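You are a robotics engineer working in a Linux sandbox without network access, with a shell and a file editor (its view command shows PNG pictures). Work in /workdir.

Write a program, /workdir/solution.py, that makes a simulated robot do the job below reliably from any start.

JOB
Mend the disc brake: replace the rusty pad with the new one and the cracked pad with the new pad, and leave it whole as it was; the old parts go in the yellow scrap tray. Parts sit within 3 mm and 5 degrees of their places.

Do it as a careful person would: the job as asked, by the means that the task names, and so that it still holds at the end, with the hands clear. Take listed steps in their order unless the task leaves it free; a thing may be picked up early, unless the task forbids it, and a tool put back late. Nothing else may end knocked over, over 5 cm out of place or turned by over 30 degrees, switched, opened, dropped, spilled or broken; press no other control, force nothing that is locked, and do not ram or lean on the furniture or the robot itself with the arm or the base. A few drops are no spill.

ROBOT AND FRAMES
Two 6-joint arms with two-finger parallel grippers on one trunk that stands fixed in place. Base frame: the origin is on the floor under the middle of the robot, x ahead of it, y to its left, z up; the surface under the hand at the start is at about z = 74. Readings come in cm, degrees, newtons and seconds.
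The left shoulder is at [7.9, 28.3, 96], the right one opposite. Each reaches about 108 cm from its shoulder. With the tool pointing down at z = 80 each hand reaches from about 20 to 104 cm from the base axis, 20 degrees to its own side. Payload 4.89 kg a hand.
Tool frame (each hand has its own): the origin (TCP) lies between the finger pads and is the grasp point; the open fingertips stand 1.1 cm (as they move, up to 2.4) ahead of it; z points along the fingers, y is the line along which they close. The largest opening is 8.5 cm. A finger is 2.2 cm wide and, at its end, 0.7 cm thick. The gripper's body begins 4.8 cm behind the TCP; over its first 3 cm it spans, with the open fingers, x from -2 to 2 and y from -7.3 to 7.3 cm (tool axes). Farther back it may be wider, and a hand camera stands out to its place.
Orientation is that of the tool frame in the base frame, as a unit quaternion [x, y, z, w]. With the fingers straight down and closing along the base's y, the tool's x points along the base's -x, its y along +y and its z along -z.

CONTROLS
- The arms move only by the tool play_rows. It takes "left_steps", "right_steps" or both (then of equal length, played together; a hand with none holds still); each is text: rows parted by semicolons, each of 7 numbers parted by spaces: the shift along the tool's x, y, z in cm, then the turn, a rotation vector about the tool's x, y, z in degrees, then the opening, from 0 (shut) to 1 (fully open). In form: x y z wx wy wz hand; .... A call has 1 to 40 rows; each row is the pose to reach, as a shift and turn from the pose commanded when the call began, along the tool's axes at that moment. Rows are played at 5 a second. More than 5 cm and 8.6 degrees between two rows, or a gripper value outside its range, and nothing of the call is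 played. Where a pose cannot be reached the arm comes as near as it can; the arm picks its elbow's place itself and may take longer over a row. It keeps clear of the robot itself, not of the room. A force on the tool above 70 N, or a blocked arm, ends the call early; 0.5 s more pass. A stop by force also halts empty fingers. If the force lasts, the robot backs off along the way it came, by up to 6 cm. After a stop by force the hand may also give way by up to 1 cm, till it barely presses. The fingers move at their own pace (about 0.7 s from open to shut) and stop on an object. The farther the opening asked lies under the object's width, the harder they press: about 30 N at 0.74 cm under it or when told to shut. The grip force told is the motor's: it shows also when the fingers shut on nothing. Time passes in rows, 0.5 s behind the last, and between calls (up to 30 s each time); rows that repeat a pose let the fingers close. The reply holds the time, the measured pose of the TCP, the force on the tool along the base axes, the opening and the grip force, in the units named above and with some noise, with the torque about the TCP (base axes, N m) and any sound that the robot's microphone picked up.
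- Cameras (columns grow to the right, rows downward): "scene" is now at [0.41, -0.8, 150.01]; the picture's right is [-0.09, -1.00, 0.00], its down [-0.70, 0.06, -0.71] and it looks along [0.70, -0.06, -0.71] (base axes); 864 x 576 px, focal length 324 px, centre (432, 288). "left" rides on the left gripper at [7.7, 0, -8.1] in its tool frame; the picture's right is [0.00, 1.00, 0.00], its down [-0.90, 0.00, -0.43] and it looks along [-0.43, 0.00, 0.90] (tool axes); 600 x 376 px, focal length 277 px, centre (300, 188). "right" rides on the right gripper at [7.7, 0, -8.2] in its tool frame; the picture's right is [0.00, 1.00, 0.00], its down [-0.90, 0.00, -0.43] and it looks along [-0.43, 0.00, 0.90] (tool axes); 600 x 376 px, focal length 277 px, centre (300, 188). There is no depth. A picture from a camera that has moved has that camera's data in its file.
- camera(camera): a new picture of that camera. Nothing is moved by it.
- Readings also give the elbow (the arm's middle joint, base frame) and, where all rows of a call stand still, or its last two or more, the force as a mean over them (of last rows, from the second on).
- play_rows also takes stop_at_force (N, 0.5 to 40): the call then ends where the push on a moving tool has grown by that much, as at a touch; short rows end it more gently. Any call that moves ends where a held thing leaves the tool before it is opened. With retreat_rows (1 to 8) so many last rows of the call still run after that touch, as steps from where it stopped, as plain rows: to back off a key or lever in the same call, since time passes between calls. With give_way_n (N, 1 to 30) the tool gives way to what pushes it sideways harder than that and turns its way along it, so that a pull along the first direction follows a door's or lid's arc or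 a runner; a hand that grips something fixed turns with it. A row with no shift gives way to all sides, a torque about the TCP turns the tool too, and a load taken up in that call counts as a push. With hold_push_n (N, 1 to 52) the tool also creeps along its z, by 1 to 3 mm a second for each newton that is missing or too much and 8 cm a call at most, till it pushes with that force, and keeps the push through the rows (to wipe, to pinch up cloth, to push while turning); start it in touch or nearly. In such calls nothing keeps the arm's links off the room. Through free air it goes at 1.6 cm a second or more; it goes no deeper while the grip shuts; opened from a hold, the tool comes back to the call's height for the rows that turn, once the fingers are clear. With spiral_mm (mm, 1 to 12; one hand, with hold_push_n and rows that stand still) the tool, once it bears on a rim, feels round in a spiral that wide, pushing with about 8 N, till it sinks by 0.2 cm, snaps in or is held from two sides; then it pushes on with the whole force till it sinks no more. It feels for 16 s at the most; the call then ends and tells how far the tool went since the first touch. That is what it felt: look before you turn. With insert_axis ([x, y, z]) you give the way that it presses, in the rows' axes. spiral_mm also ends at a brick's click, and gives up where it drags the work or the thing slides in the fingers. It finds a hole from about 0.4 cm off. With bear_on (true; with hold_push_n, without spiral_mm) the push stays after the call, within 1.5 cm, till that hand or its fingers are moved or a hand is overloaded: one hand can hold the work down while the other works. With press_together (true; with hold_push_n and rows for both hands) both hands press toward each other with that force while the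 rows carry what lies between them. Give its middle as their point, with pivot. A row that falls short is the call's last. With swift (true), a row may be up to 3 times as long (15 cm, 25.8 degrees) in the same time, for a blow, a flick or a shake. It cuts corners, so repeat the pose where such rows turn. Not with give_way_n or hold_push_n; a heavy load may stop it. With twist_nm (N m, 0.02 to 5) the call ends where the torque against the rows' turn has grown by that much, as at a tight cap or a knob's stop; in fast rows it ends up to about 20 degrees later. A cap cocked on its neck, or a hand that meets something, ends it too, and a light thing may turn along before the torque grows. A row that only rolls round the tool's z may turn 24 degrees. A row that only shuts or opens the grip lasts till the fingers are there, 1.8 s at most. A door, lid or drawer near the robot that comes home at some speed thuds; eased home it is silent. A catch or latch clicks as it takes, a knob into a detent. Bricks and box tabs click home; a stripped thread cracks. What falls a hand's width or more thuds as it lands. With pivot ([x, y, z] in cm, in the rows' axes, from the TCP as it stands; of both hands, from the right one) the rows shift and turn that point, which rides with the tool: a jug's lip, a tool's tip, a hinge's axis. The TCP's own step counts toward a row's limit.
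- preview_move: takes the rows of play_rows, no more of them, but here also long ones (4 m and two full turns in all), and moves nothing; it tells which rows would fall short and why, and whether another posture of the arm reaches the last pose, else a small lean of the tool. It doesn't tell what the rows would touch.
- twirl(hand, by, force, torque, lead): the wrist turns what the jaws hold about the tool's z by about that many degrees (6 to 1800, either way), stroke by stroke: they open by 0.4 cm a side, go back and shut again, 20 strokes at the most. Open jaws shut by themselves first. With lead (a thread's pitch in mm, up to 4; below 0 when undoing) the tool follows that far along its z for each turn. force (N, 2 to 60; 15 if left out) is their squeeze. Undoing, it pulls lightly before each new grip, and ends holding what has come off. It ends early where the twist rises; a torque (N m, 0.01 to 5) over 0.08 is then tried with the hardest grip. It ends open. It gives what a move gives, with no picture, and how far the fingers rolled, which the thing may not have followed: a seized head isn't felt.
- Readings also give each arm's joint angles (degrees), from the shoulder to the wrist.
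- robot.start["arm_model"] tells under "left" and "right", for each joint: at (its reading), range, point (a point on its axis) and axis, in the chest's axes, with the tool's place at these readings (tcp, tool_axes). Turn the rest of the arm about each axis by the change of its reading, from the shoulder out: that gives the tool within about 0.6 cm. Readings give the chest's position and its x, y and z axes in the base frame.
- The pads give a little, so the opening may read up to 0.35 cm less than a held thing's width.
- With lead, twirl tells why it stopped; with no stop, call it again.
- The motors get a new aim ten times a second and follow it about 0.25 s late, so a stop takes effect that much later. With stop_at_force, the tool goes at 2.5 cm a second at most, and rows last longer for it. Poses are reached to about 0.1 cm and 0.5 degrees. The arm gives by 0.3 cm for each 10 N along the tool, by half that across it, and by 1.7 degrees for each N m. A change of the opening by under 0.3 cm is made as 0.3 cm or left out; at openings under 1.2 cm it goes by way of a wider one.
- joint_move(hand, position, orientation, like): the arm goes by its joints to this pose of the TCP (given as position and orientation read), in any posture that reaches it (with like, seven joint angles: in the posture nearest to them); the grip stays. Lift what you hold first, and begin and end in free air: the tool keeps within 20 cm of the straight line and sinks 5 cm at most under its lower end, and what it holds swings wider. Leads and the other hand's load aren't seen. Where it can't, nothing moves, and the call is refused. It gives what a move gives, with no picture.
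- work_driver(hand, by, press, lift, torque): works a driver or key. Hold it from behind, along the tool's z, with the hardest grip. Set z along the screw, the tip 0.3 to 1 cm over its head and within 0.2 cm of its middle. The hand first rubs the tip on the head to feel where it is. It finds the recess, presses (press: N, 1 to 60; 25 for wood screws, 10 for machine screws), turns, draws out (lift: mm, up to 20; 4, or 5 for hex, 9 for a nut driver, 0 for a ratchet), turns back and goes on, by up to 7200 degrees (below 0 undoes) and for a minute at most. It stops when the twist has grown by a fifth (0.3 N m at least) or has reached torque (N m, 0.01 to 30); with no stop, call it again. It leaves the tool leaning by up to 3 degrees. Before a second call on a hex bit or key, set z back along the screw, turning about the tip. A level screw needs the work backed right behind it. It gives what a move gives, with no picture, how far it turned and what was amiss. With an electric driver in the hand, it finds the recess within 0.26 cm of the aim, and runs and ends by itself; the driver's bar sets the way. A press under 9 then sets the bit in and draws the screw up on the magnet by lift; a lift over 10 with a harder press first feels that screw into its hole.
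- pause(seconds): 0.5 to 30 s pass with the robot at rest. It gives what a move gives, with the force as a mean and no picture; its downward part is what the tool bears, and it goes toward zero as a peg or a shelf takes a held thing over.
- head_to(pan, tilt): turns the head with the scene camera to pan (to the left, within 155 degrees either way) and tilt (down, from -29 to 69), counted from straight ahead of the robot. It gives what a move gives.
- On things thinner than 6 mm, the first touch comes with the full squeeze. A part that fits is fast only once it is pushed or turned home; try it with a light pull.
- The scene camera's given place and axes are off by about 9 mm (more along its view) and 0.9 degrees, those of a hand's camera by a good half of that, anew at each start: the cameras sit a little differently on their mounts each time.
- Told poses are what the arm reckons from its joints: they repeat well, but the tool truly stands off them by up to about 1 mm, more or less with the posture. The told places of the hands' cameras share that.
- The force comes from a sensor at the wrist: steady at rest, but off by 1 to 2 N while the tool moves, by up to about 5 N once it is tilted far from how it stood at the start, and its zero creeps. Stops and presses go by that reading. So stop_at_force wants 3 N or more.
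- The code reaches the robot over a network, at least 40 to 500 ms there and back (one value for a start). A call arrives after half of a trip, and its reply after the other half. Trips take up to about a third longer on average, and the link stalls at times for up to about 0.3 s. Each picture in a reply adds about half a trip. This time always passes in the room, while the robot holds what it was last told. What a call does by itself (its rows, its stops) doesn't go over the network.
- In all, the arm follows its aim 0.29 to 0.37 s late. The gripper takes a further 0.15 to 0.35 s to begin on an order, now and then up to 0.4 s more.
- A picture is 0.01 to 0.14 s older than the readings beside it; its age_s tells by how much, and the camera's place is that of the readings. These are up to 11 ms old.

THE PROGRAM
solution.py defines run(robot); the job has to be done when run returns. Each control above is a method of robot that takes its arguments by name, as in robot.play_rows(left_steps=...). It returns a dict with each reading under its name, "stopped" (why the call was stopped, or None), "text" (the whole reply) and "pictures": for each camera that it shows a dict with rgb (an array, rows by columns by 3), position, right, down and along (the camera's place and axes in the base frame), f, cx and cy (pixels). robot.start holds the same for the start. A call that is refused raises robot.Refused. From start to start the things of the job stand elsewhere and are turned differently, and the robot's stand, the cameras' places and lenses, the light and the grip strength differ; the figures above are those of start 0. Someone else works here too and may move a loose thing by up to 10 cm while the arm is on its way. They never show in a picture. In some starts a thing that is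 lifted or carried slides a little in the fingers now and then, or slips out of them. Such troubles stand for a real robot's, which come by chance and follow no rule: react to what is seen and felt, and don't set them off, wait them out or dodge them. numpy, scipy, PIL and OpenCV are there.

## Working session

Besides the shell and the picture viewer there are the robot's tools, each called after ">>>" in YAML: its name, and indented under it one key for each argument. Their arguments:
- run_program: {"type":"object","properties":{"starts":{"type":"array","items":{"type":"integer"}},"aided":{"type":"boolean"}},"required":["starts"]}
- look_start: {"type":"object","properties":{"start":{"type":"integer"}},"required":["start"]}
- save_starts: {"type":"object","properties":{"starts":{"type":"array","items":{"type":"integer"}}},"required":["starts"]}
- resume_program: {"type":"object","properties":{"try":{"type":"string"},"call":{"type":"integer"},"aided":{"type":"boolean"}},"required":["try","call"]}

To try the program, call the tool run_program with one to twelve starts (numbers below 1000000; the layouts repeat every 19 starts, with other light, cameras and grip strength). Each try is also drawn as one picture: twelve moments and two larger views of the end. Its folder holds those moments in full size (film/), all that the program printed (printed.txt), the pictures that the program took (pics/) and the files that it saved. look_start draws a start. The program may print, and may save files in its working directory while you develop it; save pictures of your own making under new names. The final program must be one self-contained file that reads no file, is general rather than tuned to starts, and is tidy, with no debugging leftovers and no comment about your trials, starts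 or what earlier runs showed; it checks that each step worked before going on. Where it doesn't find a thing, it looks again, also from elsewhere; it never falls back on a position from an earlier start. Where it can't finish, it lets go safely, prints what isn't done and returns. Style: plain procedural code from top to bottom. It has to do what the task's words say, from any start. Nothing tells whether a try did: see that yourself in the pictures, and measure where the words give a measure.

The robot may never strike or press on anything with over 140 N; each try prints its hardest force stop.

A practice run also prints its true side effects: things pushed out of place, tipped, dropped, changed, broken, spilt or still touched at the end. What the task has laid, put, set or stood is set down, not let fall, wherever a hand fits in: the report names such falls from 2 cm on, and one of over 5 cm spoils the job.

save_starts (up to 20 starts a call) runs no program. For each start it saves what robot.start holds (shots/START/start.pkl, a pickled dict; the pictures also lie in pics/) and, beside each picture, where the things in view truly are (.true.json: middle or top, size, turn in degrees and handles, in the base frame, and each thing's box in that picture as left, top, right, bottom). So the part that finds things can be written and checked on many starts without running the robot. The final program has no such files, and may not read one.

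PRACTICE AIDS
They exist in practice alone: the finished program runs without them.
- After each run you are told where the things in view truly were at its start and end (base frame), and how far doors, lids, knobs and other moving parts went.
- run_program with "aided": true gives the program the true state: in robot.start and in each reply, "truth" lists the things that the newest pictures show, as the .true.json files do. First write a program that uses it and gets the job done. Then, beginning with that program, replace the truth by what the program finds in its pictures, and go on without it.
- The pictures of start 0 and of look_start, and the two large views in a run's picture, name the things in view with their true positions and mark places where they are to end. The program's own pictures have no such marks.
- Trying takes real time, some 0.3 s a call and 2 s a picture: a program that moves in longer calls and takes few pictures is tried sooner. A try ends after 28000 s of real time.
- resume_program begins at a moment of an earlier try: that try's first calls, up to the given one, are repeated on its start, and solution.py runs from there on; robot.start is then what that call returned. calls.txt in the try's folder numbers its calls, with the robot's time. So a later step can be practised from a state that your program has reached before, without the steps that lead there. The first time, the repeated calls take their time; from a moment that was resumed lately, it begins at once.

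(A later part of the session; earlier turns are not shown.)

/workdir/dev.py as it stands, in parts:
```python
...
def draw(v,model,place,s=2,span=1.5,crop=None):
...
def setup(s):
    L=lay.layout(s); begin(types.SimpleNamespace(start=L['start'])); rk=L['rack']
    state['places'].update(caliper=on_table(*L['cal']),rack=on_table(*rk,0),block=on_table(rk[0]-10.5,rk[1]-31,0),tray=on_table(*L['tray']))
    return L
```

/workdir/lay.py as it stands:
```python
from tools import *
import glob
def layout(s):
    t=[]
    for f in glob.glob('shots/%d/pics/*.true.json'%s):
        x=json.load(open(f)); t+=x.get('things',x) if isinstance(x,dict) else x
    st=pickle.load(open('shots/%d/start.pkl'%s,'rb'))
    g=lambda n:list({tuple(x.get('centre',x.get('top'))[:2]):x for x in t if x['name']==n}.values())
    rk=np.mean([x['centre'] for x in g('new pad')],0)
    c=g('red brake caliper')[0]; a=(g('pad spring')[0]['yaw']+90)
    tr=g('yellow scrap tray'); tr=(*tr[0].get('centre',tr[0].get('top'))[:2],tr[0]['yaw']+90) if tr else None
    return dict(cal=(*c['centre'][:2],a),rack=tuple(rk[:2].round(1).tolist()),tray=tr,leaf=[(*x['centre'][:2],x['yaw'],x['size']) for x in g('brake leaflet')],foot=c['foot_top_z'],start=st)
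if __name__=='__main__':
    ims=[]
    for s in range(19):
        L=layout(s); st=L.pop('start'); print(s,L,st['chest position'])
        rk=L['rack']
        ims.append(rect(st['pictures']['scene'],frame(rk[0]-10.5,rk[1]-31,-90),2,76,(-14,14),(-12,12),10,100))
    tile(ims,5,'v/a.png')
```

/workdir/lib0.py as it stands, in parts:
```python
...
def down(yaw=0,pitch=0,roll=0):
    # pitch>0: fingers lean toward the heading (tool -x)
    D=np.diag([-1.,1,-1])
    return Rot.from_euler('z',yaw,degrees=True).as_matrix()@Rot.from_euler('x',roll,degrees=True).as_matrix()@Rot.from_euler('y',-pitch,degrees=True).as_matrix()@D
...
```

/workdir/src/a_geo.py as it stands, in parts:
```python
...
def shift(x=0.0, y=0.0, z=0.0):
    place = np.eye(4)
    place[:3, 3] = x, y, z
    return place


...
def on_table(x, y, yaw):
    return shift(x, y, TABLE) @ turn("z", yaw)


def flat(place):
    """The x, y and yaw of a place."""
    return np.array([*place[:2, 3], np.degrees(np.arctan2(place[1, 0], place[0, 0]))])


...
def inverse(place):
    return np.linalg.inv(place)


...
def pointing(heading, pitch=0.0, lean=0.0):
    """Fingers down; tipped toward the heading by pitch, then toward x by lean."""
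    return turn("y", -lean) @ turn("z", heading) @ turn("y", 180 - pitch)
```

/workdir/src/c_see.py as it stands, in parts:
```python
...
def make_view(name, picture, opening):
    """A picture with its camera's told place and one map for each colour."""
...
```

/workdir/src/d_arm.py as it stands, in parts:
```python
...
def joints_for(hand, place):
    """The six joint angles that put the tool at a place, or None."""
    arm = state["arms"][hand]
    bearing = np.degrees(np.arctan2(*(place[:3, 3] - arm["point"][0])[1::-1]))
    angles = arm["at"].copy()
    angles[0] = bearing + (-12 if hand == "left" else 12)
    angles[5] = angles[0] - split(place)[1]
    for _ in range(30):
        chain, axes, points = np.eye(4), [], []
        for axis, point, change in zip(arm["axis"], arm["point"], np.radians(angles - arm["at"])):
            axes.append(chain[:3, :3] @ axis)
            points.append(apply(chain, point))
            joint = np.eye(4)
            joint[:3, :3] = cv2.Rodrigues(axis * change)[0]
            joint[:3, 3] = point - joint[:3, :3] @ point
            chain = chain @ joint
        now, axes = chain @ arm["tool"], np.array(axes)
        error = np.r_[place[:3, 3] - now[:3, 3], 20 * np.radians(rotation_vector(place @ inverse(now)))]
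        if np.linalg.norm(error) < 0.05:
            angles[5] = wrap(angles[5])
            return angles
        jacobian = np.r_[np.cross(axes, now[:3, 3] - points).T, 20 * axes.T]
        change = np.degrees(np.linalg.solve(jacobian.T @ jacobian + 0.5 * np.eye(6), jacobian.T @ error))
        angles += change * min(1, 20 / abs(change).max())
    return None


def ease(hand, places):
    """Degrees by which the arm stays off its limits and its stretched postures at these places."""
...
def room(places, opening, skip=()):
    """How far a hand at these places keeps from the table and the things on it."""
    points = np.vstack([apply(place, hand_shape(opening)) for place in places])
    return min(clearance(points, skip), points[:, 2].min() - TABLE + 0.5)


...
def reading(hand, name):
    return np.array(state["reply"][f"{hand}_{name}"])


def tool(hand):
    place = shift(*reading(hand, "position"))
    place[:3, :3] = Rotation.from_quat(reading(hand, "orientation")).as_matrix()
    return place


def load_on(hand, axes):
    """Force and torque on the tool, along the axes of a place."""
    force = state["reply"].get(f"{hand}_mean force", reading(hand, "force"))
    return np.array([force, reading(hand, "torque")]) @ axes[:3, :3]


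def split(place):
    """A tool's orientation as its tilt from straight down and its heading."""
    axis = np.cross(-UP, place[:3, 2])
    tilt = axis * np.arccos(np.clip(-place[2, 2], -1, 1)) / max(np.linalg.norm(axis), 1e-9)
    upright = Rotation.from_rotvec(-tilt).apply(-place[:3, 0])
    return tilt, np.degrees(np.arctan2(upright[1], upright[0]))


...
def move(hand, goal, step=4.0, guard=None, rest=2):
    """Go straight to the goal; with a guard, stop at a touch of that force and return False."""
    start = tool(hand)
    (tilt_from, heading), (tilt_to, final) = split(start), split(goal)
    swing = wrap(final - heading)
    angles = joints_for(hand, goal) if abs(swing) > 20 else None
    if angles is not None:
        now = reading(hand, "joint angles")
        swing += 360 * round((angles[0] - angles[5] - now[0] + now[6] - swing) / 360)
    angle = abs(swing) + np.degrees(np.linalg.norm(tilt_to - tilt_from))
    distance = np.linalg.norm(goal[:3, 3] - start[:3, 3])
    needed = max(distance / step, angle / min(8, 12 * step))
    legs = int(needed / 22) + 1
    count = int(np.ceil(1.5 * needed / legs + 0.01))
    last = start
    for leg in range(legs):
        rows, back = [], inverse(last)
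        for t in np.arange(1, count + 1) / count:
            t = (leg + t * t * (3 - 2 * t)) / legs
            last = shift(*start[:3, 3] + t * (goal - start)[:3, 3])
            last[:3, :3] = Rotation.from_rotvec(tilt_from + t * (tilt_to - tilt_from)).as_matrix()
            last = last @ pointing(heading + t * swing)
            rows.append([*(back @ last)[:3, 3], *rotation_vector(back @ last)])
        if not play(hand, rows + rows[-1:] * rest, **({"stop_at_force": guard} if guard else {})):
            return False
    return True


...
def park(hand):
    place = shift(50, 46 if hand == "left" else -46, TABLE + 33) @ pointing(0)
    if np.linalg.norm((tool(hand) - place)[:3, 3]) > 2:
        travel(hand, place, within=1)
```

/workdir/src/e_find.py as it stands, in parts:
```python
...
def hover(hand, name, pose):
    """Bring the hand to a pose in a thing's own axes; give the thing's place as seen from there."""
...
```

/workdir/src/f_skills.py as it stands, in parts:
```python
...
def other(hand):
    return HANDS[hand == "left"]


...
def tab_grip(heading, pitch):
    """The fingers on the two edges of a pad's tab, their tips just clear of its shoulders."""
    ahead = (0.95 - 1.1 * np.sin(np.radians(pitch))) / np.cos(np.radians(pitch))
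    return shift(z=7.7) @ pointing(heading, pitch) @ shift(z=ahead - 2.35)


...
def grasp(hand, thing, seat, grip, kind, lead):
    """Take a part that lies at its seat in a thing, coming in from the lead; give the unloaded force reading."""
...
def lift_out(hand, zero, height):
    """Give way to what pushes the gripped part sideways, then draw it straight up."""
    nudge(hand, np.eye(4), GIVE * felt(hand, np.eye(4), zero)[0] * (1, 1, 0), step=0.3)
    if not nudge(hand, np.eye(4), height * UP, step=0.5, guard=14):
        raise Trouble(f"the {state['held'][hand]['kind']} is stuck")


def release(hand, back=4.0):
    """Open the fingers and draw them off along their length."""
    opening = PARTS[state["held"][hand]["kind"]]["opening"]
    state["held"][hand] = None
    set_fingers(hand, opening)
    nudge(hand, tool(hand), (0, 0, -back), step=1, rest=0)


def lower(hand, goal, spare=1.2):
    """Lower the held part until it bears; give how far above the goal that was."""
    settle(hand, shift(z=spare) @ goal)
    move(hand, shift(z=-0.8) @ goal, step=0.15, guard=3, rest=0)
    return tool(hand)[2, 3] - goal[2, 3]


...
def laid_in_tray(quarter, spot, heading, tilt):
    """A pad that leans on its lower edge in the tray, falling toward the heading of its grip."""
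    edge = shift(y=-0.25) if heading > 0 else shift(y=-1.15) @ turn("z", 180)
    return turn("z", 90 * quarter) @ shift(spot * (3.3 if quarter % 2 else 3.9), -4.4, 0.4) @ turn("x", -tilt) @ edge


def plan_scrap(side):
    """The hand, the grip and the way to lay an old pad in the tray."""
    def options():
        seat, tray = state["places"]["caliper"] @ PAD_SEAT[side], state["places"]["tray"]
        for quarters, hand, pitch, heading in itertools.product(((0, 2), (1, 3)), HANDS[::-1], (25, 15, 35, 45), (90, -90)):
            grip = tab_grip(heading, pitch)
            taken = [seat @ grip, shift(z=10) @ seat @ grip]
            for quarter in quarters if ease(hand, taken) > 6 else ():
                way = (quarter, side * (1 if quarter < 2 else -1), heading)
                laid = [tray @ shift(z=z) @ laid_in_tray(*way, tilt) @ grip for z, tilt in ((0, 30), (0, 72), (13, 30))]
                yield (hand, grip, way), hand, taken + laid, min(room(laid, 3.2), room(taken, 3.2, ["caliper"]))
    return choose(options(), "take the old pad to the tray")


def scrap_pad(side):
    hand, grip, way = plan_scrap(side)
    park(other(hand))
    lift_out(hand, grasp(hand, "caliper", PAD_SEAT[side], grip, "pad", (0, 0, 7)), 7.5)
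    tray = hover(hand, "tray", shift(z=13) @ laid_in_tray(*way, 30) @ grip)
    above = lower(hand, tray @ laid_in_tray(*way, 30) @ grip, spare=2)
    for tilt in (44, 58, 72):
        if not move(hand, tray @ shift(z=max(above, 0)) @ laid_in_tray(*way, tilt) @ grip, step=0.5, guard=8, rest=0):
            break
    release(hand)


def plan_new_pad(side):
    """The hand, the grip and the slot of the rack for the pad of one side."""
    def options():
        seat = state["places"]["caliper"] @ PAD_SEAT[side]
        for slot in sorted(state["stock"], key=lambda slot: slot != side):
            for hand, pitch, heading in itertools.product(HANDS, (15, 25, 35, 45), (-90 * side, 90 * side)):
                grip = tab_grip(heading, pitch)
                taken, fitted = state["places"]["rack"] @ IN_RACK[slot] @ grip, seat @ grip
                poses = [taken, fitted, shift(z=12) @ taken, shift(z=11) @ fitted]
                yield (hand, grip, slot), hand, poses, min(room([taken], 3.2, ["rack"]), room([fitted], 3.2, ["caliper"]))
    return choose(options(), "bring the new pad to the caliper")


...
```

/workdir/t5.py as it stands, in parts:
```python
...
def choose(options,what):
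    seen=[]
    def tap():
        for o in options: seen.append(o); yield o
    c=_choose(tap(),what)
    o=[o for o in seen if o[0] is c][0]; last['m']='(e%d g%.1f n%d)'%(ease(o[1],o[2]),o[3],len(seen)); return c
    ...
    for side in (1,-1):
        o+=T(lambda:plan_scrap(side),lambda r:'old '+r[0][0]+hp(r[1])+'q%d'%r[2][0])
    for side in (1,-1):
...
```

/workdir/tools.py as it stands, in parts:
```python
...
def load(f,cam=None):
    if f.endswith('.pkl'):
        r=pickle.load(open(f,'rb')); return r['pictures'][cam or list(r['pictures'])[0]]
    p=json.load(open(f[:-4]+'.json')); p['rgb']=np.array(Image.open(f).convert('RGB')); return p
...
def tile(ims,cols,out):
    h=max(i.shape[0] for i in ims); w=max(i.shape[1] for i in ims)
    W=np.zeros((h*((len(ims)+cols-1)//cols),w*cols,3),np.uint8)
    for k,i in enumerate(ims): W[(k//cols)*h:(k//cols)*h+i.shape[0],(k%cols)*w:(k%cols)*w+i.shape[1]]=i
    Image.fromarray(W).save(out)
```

```bash
cd /workdir && python - <<'EOF'
p='src/f_skills.py'; s=open(p).read()
a=s.index('def plan_scrap'); b=s.index('def plan_new_pad')
s=s[:a]+'''def plan_scrap(side):
    """The hand, the grip, the way to lay an old pad in the tray and its tilt on the way down."""
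    def options():
        seat, tray = state["places"]["caliper"] @ PAD_SEAT[side], state["places"]["tray"]
        grips = [(hand, heading, tab_grip(heading, pitch)) for hand in HANDS[::-1] for pitch in (25, 15, 35, 45) for heading in (90, -90)]
        taken = [[shift(z=z) @ seat @ grip for z in (0, 10)] for _, _, grip in grips]
        usable = [(*entry, poses) for entry, poses in zip(grips, taken) if ease(entry[0], poses) > 6]
        for quarters, tilt in itertools.product(((0, 2), (1, 3)), (30, 55)):
            for (hand, heading, grip, poses), quarter in itertools.product(usable, quarters):
                way = (quarter, side * (1 if quarter < 2 else -1), heading)
                laid = [tray @ shift(z=z) @ laid_in_tray(*way, t) @ grip for z, t in ((13, tilt), (0, tilt), (0, 72))]
                yield (hand, grip, way, tilt), hand, laid + poses, min(room(laid, 3.2) + 0.2, room(poses, 3.2, ["caliper"]))
    return choose(options(), "take the old pad to the tray")


def scrap_pad(side):
    hand, grip, way, tilt = plan_scrap(side)
    park(other(hand))
    lift_out(hand, grasp(hand, "caliper", PAD_SEAT[side], grip, "pad", (0, 0, 7)), 7.5)
    tray = hover(hand, "tray", shift(z=13) @ laid_in_tray(*way, tilt) @ grip)
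    above = lower(hand, tray @ laid_in_tray(*way, tilt) @ grip, spare=2)
    for tilt in np.linspace(tilt, 72, 4)[1:]:
        if not move(hand, tray @ shift(z=max(above, 0)) @ laid_in_tray(*way, tilt) @ grip, step=0.5, guard=8, rest=0):
            break
    release(hand)


'''+s[b:]
open(p,'w').write(s)
EOF
sed -i "s/'q%d'%r\[2\]\[0\]/'q%d t%d'%(r[2][0],r[3])/" t5.py; python t5.py | sed -E 's/ v6 v6.*spr [^ ]+//; s/ new .*\) / /'
cat > hooks.py <<'EOF'

# ======================= development hooks (not part of the final program)
import pickle as _pk, os as _os, traceback as _tb, time as _time
np.set_printoptions(suppress=True, linewidth=200, precision=2)
class _Tap:
    def __init__(s, robot, replay):
        s.real=robot; s.Refused=robot.Refused; s.n=0; s.f=open('log.pkl','wb'); s.old=[]; s.truth=None
        if replay:
            f=open(replay[0]+'/log.pkl','rb')
            for _ in range(replay[1]+1): s.old.append(_pk.load(f))
        s.start=s.old[0][2] if s.old else robot.start
        s.keep('start',{},s.start)
    def keep(s,name,kw,r):
        _pk.dump((name,kw,r),s.f); s.f.flush()
        t=r.get('truth')
        if t: s.truth=t.get('things',t) if isinstance(t,dict) else t
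    def __getattr__(s,name):
        def call(**kw):
            s.n+=1
            if s.n<len(s.old):
                if s.old[s.n][0]!=name or s.old[s.n][1]!=kw: _say('!! replay differs',name,s.old[s.n][0],always=True)
                r=s.old[s.n][2]
            else: r=getattr(s.real,name)(**kw)
            s.keep(name,kw,r); return r
        return call
_lines=open('trace.txt','w')
def _say(*a,always=False):
    r=state['robot']; t=' '.join(str(x) for x in ('#%d'%r.n,)+a)
    _lines.write(t+'\n'); _lines.flush()
    if always: print(t)
def _wrap(name,show=None,pre=False):
    f=globals()[name]
    def g(*a,**k):
        if pre: _say('==',name,*[x for x in a if isinstance(x,(str,int,float))],'t=%.0f'%state['reply']['clock'])
        try: r=f(*a,**k)
        except Trouble as e:
            if not getattr(e,'said',0): _say('TROUBLE in',name,type(e).__name__,e,always=True); e.said=1
            raise
        if show: _say(' ',name,show(r,*a,**k))
        return r
    globals()[name]=g
def _rel(hand):
    h=state['held'][hand]; P=tool(hand)@(h['at'] if h else np.eye(4))
    return '%s %s o%.2f F%s'%(hand[0],(inverse(state['places']['caliper'])@P)[:3,3].round(2),reading(hand,'opening'),load_on(hand,state['places']['caliper'])[0].round(1))
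def _true(words):
    return '; '.join('%s %s %s %s'%(x['name'],x.get('centre'),x.get('yaw'),x.get('tilt')) for x in (state['robot'].truth or []) if any(w in x['name'] for w in words))
def _install():
    G=globals()
    for n in STEPS_TRACED:
        if n in G: _wrap(n,pre=True)
    _wrap('scan',lambda r,name,*a:'%s %s'%(name,flat(state['places'][name])))
    _wrap('refine',lambda r,*a:'%s %.2f'%(flat(r[0]),r[1]))
    _wrap('sight',lambda r,v,name:'%s %s %s | %s'%(v['name'],name,r,_true([name[:4]]+(['new'] if name=='rack' else []))))
    _wrap('calibrate',lambda r,vs,p:'%s %.2f %s'%(flat(r[0]),r[1],state['mount'][vs[0]['name']]))
    _wrap('grasp',lambda r,h,*a,**k:_rel(h)+' grip %.0f'%reading(h,'finger_force'))
    _wrap('follow',lambda r,*a,**k:_rel('right'))
    _wrap('lower',lambda r,h,*a,**k:'%.2f'%r)
    _wrap('enter',lambda r,h,*a:'%s'%r[0])
    _wrap('felt',lambda r,h,*a:None)if 0 else None
    _mv=G['move']
    def mv(hand,goal,step=4.0,guard=None,rest=2):
        r=_mv(hand,goal,step,guard,rest)
        if guard or step<.22: _say('    move',_rel(hand),'T',load_on(hand,state['places']['caliper'])[1].round(2),'' if r else 'STOP')
        return r
    G['move']=mv
    if 'EXTRA' in G: EXTRA()
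STEPS_TRACED='survey calibrate_hand locate steady pull_pin lay_pin take_pin push_pin press_pin remove_spring refit_spring scrap_pad fit_pad inspect recover'.split()
_run=run
def run(robot):
    _install(); t=_time.time()
    try: _run(_Tap(robot,REPLAY))
    except Exception as e:
        _say('ENDED BY',_tb.format_exc()[-600:] if not isinstance(e,Trouble) else e,always=True)
    _say('end t=%.0f real %.0f'%(state['reply']['clock'],_time.time()-t),always=True)
EOF
cat > mk.sh <<'EOF'
#!/bin/sh
# sh mk.sh final | sh mk.sh dev [try call] [extra.py]
cd /workdir
cat src/*.py > solution.py
[ "$1" = final ] && exit 0
if [ -n "$2" ] && [ "$2" != - ]; then echo "REPLAY=('/workdir/runs/$2',$3)" >> solution.py; else echo "REPLAY=None" >> solution.py; fi
[ -n "$4" ] && cat $4 >> solution.py
cat hooks.py >> solution.py
EOF
sh mk.sh dev
```

```text
0 g2.2 n1) old r+90/25q0 t30(e34 g1.4 n1) old r-90/25q0 t30(e44 g2.2 n1) 0.4s
1 g2.2 n1) old l-90/35q1 t55(e29 g1.2 n37) old l+90/35q0 t55(e41 g1.1 n13) 1.4s
2 g1.7 n1) old r+90/35q0 t55(e29 g1.8 n25) old r-90/25q0 t30(e40 g2.2 n1) 0.9s
3 g2.2 n1) old r+90/25q0 t30(e43 g1.4 n1) old r+90/25q0 t30(e38 g1.4 n1) 0.3s
4 g2.2 n1) old r+90/25q0 t30(e37 g1.4 n1) old r-90/25q0 t30(e41 g2.2 n1) 0.4s
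5 g2.0 n13) old r+90/35q0 t30(e28 g1.8 n7) old l+90/25q0 t55(e47 g1.4 n33) 1.3s
6 g2.2 n1) old r+90/35q2 t55(e42 g1.8 n26) old r-90/25q0 t30(e33 g2.2 n1) 0.9s
7 g2.2 n1) old l+90/25q0 t55(e32 g1.4 n25) old r-90/35q0 t30(e30 g2.3 n1) 1.0s
8 g2.2 n1) old r+90/25q2 t30(e44 g1.4 n2) old r-90/25q0 t30(e46 g2.2 n1) 0.8s
9 g2.2 n1) old r+90/35q0 t30(e41 g1.8 n3) old r-90/25q0 t30(e40 g2.2 n1) 0.5s
10 g2.2 n1) old r+90/25q2 t30(e42 g1.4 n2) old r-90/25q2 t30(e43 g2.2 n2) 0.5s
11 g2.2 n1) old l-90/15q1 t55(e36 g0.8 n43) old l+90/25q0 t55(e38 g1.4 n21) 1.8s
12 g2.0 n13) old r+90/25q2 t30(e43 g1.4 n2) old r-90/25q2 t30(e43 g2.2 n2) 0.7s
13 g2.2 n1) old r+90/25q2 t30(e42 g1.4 n2) old r-90/25q0 t30(e47 g2.2 n1) 0.3s
14 g2.2 n1) old r+90/25q2 t30(e34 g1.4 n2) old r-90/25q0 t30(e42 g2.2 n1) 0.4s
15 g2.2 n1) old l-90/15q1 t55(e37 g0.8 n35) old l+90/25q0 t55(e31 g1.4 n17) 1.5s
16 g2.2 n1) old r+90/35q0 t30(e32 g1.8 n3) old r-90/25q0 t30(e29 g2.2 n1) 0.5s
17 g2.0 n13) old r+90/35q0 t30(e30 g1.8 n3) old r-90/25q0 t30(e28 g2.2 n1) 0.6s
18 g2.2 n1) old r+90/35q2 t30(e30 g1.8 n4) old r-90/35q2 t30(e36 g2.3 n6) 0.5s
```

>>> run_program:
  starts: [0]
  aided: true

```text
start 0: the program ran to its end; ended at 51 s after 26 calls; force stops 0; side effects: none; picture: runs/018_start0/film.png
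truly, at the start (base frame, cm): red brake caliper middle [79.2, 14.1, 78.6], turned 84.0 degrees; new pad middle [81.5, 30.4, 78.9], turned 90.0 degrees; new pad middle [81.5, 24.6, 78.9], turned -90.0 degrees; pad spring middle [79.2, 14.1, 83.4], turned -96.0 degrees; pad pin middle [77.2, 13.5, 82.4], turned -96.0 degrees; pad pin middle [81.1, 13.1, 82.4], turned -96.0 degrees; rusty pad middle [79.4, 15.4, 81.1], turned 84.0 degrees; cracked pad middle [79.1, 12.7, 81.1], turned -96.0 degrees; yellow scrap tray top [73.6, -23.2, 74.4], turned -83.0 degrees; yellow scrap tray middle [73.6, -23.2, 75.5], turned -83.0 degrees; dowel pin middle [69.0, -42.0, 75.9], turned -90.0 degrees; relief plunger middle [74.0, -42.0, 75.6], turned -90.0 degrees; dowel pin middle [69.0, -46.0, 75.9], turned -90.0 degrees; relief spring middle [74.0, -46.0, 75.8], turned -90.0 degrees; idler spindle middle [69.0, -50.5, 76.2], turned -90.0 degrees; drive gear middle [74.0, -50.5, 78.2], turned -90.0 degrees
truly, at the end (base frame, cm): red brake caliper middle [79.2, 14.1, 78.6], turned 84.0 degrees; new pad middle [81.5, 30.4, 78.9], turned 90.0 degrees; new pad middle [81.5, 24.6, 78.9], turned -90.0 degrees; pad spring middle [79.2, 14.1, 83.4], turned -96.0 degrees; pad pin middle [77.2, 13.5, 82.4], turned -96.0 degrees; pad pin middle [81.1, 13.1, 82.4], turned -96.0 degrees; rusty pad middle [79.4, 15.4, 81.1], turned 84.0 degrees; cracked pad middle [79.1, 12.7, 81.1], turned -96.0 degrees; yellow scrap tray top [73.6, -23.2, 74.4], turned -83.0 degrees; dowel pin middle [69.0, -46.0, 75.9], turned -90.0 degrees; idler spindle middle [69.0, -50.5, 76.2], turned -90.0 degrees; dowel pin middle [69.0, -42.0, 75.9], turned -90.0 degrees; brake leaflet middle [109.5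, -5.2, 87.3], turned -88.0 degrees; drive gear middle [74.0, -50.5, 78.2], turned -90.0 degrees; relief spring middle [74.0, -46.0, 75.8], turned -90.0 degrees; relief plunger middle [74.0, -42.0, 75.6], turned -90.0 degrees
#26 TROUBLE in locate Trouble the left arm fell short of a pose
#26 ENDED BY the left arm fell short of a pose
#26 end t=50 real 46
```

```bash
cd /workdir && cat runs/018_start0/trace.txt | cut -c1-200; cat > lg.py <<'EOF'
import pickle,sys
def load(d):
    f=open('/workdir/runs/%s/log.pkl'%d,'rb'); L=[]
    while True:
        try: L.append(pickle.load(f))
        except EOFError: return L
if __name__=='__main__':
    L=load(sys.argv[1])
    for i in range(int(sys.argv[2]),min(len(L),int(sys.argv[3])+1)):
        n,kw,r=L[i]; h='left' if 'left_steps' in kw else 'right'
        if n!='play_rows': print(i,n,kw); continue
        rows=kw[h+'_steps'].split(';')
        print(i,h[0],len(rows),' '.join('%.2f'%float(x) for x in rows[-1].split()),{k:v for k,v in kw.items() if 'steps' not in k} or '','->',r[h+'_position'],r.get(h+'_mean force',r[h+'_force']),r[h+'_opening'],r[h+'_joint angles'] if len(sys.argv)>4 else '',r['stopped'] or '',[l for l in r['text'].split('\n') if not l.startswith(('left','right','chest','head','clock','stopped'))] or '')
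EOF
python lg.py 018_start0 19 26 j
```

```text
#0 == survey t=0
#3   scan caliper [79.79 15.39 -5.17]
#3   scan rack [81.74 28.84  3.23]
#3   scan block [71.3  -2.56  0.  ]
#3   scan tray [ 73.08 -21.71   7.75]
#3 == calibrate_hand left t=6
#3 == locate left caliper t=6
#5   refine [79.34 14.49 -4.84] 0.25
#5   refine [79.25 13.48 -5.39] 0.59
#5   sight left caliper True | red brake caliper [79.2, 14.1, 78.6] 84.0 90
#20   calibrate [79.28 14.05 -5.48] 0.54 [ 0.38 -0.01  0.13  0.23  0.31  0.34]
#20 == locate left rack t=41
#26 TROUBLE in locate Trouble the left arm fell short of a pose
#26 ENDED BY the left arm fell short of a pose
#26 end t=50 real 46
19 l 28 6.32 -1.01 2.72 -19.84 -23.61 -101.46 1.00  -> [76.78, 12.96, 91.73] [-0.8, 0.3, 0.4] 8.52 [14.3, 39.8, 0.0, 70.6, 114.8, 96.6, 175.2]  
20 l 28 6.15 -0.82 2.61 -19.55 -23.35 -101.51 1.00  -> [76.88, 13.08, 91.73] [0.3, -0.2, 0.2] 8.52 [14.1, 39.8, 0.0, 70.6, 114.8, 96.1, 175.4]  
21 l 22 0.92 -8.61 -1.42 -0.84 -4.16 -94.21 1.00  -> [76.92, 13.48, 91.74] [0.5, -0.4, 0.4] 8.52 [13.6, 39.6, 0.0, 71.0, 115.1, 95.6, 175.5]  
22 l 22 8.42 1.49 -1.93 4.21 -0.53 -94.21 1.00  -> [77.14, 13.63, 91.82] [0.1, 0.0, 0.1] 8.52 [13.3, 39.7, 0.0, 70.7, 114.9, 95.1, 175.3]  
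23 l 22 0.97 -8.27 -1.54 -0.42 -3.84 -93.92 1.00  -> [77.25, 14.02, 91.83] [0.2, -0.3, 0.1] 8.52 [12.8, 39.6, 0.0, 70.9, 115.1, 94.7, 175.3]  
24 l 22 8.10 1.47 -1.97 3.86 -0.15 -93.92 1.00  -> [77.34, 14.18, 91.83] [-0.3, 0.0, -0.3] 8.52 [12.7, 39.6, 0.0, 70.8, 115.0, 94.6, 175.2]  
25 l 22 1.03 -7.96 -1.62 -0.21 -3.68 -93.69 1.00  -> [77.49, 14.51, 91.94] [-0.4, 0.3, -0.3] 8.52 [12.3, 39.5, 0.0, 70.9, 115.0, 94.1, 175.3]  
26 l 22 7.80 1.48 -2.01 3.69 0.03 -93.69 1.00  -> [77.58, 14.64, 91.93] [0.1, -0.1, 0.4] 8.52 [12.0, 39.4, 0.0, 71.0, 115.1, 93.6, 175.1]  
```

```bash
cd /workdir && python - <<'EOF'
p='src/d_arm.py'; s=open(p).read()
s=s.replace('''    angles[0] = bearing + (-12 if hand == "left" else 12)
    angles[5] = angles[0] - split(place)[1]
''','''    angles[0] = arm["axis"][0, 2] * bearing - 12
    angles[5] = angles[0] - arm["axis"][0, 2] * split(place)[1]
''')
s=s.replace('''        swing += 360 * round((angles[0] - angles[5] - now[0] + now[6] - swing) / 360)
''','''        by_joints = state["arms"][hand]["axis"][0, 2] * (angles[0] - angles[5] - now[0] + now[6])
        swing += 360 * round((by_joints - swing) / 360)
''')
open(p,'w').write(s)
EOF
python -c "
from dev import *
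setup(0)
for h in HANDS: print(state['arms'][h]['axis'][[0,5]], joints_for(h,tool(h)), reading(h,'joint angles'),joints_for(h,shift(70,0,90)@pointing(80)))
"; python t5.py | grep -c FAIL; sh mk.sh dev
```

```text
[[ 0.  0. -1.]
 [ 0.  0.  1.]] [-7.76  4.05 95.17 99.11 90.01 -7.75] [-7.8  4.   0.  95.2 99.2 90.  -7.8] [ 23.18  42.09  67.8  109.9   90.   103.19]
[[ 0.  0.  1.]
 [ 0.  0. -1.]] [  9.36  17.    87.8  104.93  89.9    9.45] [  9.4  17.1   0.   87.8 104.9  89.9   9.4] [ 23.23  42.13  67.72 109.85  90.   -56.79]
0
```

>>> run_program:
  starts: [0]
  aided: true

```text
start 0: the program ran to its end; ended at 173 s after 71 calls; force stops 0; side effects: bp rig is still touched; picture: runs/019_start0/film.png
truly, at the start (base frame, cm): red brake caliper middle [79.2, 14.1, 78.6], turned 84.0 degrees; new pad middle [81.5, 30.4, 78.9], turned 90.0 degrees; new pad middle [81.5, 24.6, 78.9], turned -90.0 degrees; pad spring middle [79.2, 14.1, 83.4], turned -96.0 degrees; pad pin middle [77.2, 13.5, 82.4], turned -96.0 degrees; pad pin middle [81.1, 13.1, 82.4], turned -96.0 degrees; rusty pad middle [79.4, 15.4, 81.1], turned 84.0 degrees; cracked pad middle [79.1, 12.7, 81.1], turned -96.0 degrees; yellow scrap tray top [73.6, -23.2, 74.4], turned -83.0 degrees; yellow scrap tray middle [73.6, -23.2, 75.5], turned -83.0 degrees; dowel pin middle [69.0, -42.0, 75.9], turned -90.0 degrees; relief plunger middle [74.0, -42.0, 75.6], turned -90.0 degrees; dowel pin middle [69.0, -46.0, 75.9], turned -90.0 degrees; relief spring middle [74.0, -46.0, 75.8], turned -90.0 degrees; idler spindle middle [69.0, -50.5, 76.2], turned -90.0 degrees; drive gear middle [74.0, -50.5, 78.2], turned -90.0 degrees
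truly, at the end (base frame, cm): red brake caliper middle [79.3, 14.1, 78.6], turned -65.0 degrees; new pad middle [81.5, 30.4, 78.9], turned 90.0 degrees; new pad middle [81.5, 24.6, 78.9], turned -90.0 degrees; pad spring middle [79.3, 14.1, 83.4], turned -96.0 degrees; pad pin middle [77.2, 13.5, 82.4], turned -94.0 degrees; pad pin middle [81.2, 13.1, 82.4], turned -94.0 degrees; rusty pad middle [79.4, 15.4, 81.1], turned 84.0 degrees; cracked pad middle [79.2, 12.7, 81.1], turned -96.0 degrees; yellow scrap tray top [73.6, -23.2, 74.4], turned -83.0 degrees; yellow scrap tray middle [73.6, -23.2, 75.5], turned -83.0 degrees; brake leaflet middle [109.5, -5.2, 87.3], turned -88.0 degrees
#71 TROUBLE in grasp Trouble the pin can't be gripped
#71 ENDED BY the pin can't be gripped
#71 end t=173 real 193
```

```bash
cd /workdir && tail -n +6 runs/019_start0/trace.txt | cut -c1-170; python lg.py 019_start0 56 62
```

```text
#3 == calibrate_hand left t=6
#3 == locate left caliper t=6
#5   refine [79.3  14.24 -5.41] 0.24
#5   refine [79.24 13.48 -5.47] 0.55
#5   sight left caliper True | red brake caliper [79.2, 14.1, 78.6] 84.0 90
#17   calibrate [79.3  14.02 -6.08] 0.54 [ 0.48 -0.02  0.16  0.16 -0.03  0.72]
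#17 == locate left rack t=37
#19   refine [81.53 27.37  0.67] 0.59
#19   refine [81.53 27.37  0.64] 0.60
#19   sight left rack True | new pad [81.5, 30.4, 78.9] 90.0 0; new pad [81.5, 24.6, 78.9] -90.0 0; cracked pad [79.1, 12.7, 81.1] -96.0 0
#20 == calibrate_hand right t=49
#20 == locate right caliper t=49
#22   refine [79.63 15.14 -5.86] 0.93
#22   refine [79.63 15.15 -5.77] 0.88
#22   sight right caliper True | red brake caliper [79.2, 14.1, 78.6] 84.0 90
#35   calibrate [79.31 14.03 -5.8 ] 0.49 [-0.64 -0.48 -0.54  0.38  0.04 -0.22]
#35 == locate right tray t=82
#37   refine [ 73.37 -21.75   7.2 ] 0.50
#37   refine [ 73.59 -23.49   7.19] 0.64
#37   sight right tray True | yellow scrap tray None -83.0 None; yellow scrap tray [73.6, -23.2, 75.5] -83.0 0
#37 == locate right block t=88
#39   refine [71.07 -3.52 -0.05] 0.82
#39   refine [71.07 -3.53 -0.03] 0.81
#39   sight right block True | 
#40 == pull_pin -1 t=98
#40 == steady t=98
#43   refine [79.37 13.96 -6.17] 0.80
#43   refine [79.37 13.96 -6.18] 0.77
#43   sight left caliper True | red brake caliper [79.2, 14.1, 78.6] 84.0 90
#47     move l [-4.26  0.57 11.7 ] o0.00 F[-0.2 -0.   1.4] T [0.04 0.04 0.03] STOP
#52   refine [79.46 14.52 -7.14] 0.52
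#52   refine [79.46 14.51 -7.11] 0.53
#52   sight right caliper True | red brake caliper [79.3, 14.1, 78.6] -67.0 90
#56     move r [-2.51 -6.    9.87] o2.43 F[0.1 0.6 0.3] T [-0.19  0.05 -0.06] STOP
#59   refine [79.49 14.51 -7.17] 0.65
#59   refine [79.49 14.5  -7.2 ] 0.66
#59   sight right caliper True | red brake caliper [79.3, 14.1, 78.6] -66.0 90
#63     move r [-2.48 -5.99  9.85] o2.43 F[-0.5 -5.   2.2] T [-0.18  0.11 -0.05] STOP
#66   refine [79.51 14.51 -7.14] 0.69
#66   refine [79.51 14.51 -7.12] 0.67
#66   sight right caliper True | red brake caliper [79.3, 14.1, 78.6] -66.0 90
#70     move r [-2.57 -5.98  9.94] o2.43 F[0.5 0.1 0.7] T [-0.17  0.12 -0.01] STOP
#71 TROUBLE in grasp Trouble the pin can't be gripped
#71 ENDED BY the pin can't be gripped
#71 end t=173 real 193
56 r 14 -2.45 0.09 1.75 0.07 0.03 0.23 0.28 {'stop_at_force': 6} -> [76.23, 8.87, 83.87] [0.2, 0.6, 0.3] 2.43  stopped in row 11 (right hand): the force on the tool changed by as much as was asked; the commanded pose now lies on the row's line, as far along as the tool got 
57 r 16 7.03 -0.35 -5.16 -0.19 0.32 -0.10 0.28  -> [75.14, 0.24, 84.83] [0.66, 1.24, 0.36] 2.4   
58 r 4 -0.02 -0.00 0.02 0.18 -0.14 -0.28 0.28  -> [75.16, 0.32, 84.83] [0.58, 1.03, 0.57] 2.4   
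59 camera {'camera': 'right'}
60 r 6 -4.85 0.24 3.51 -0.28 -0.15 0.10 0.28  -> [75.82, 6.19, 84.16] [1.15, 0.75, 0.48] 2.4   
61 r 4 -0.03 -0.08 0.05 0.07 -0.10 -0.17 0.28  -> [75.93, 6.28, 84.18] [0.81, 0.78, 0.56] 2.4   
62 r 4 0.06 0.02 -0.01 0.27 0.06 0.26 0.28  -> [75.94, 6.26, 84.18] [0.8, 0.83, 0.3] 2.4   
```

```bash
cd /workdir && cat >> dev.py <<'EOF'
import lg
def views(d):
    L=lg.load(d); out={}; last=L[0][2]
    for i,(n,kw,r) in enumerate(L):
        if n=='camera':
            c=kw['camera']; v=make_view(c,r['pictures'][c],last.get(c+'_opening',0)); v['raw']=r['pictures'][c]['rgb']; v['truth']=r.get('truth'); v['reply']=last; out[i]=v
        elif 'left_position' in r: last=r
    return out
EOF
python -c "
from dev import *
V=views('019_start0'); print([(i,v['name']) for i,v in V.items()])
state['mount']['right']=np.array([-0.64,-0.48,-0.54,0.38,0.04,-0.22])
v=V[52]
tile([draw(v,CALIPER,on_table(79.3,14.05,-6),3,crop=400),draw(v,CALIPER,on_table(79.46,14.52,-7.14),3,crop=400)],2,'v/a.png')
tile([draw(V[i],CALIPER,on_table(79.31,14.03,-5.8),1.5,crop=280) for i in V if 22<i<36],3,'v/b.png')
"
```

```text
[(3, 'scene'), (5, 'left'), (7, 'left'), (9, 'left'), (11, 'left'), (13, 'left'), (15, 'left'), (17, 'left'), (19, 'left'), (22, 'right'), (24, 'right'), (26, 'right'), (28, 'right'), (30, 'right'), (33, 'right'), (35, 'right'), (37, 'right'), (39, 'right'), (43, 'left'), (52, 'right'), (59, 'right'), (66, 'right')]
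```

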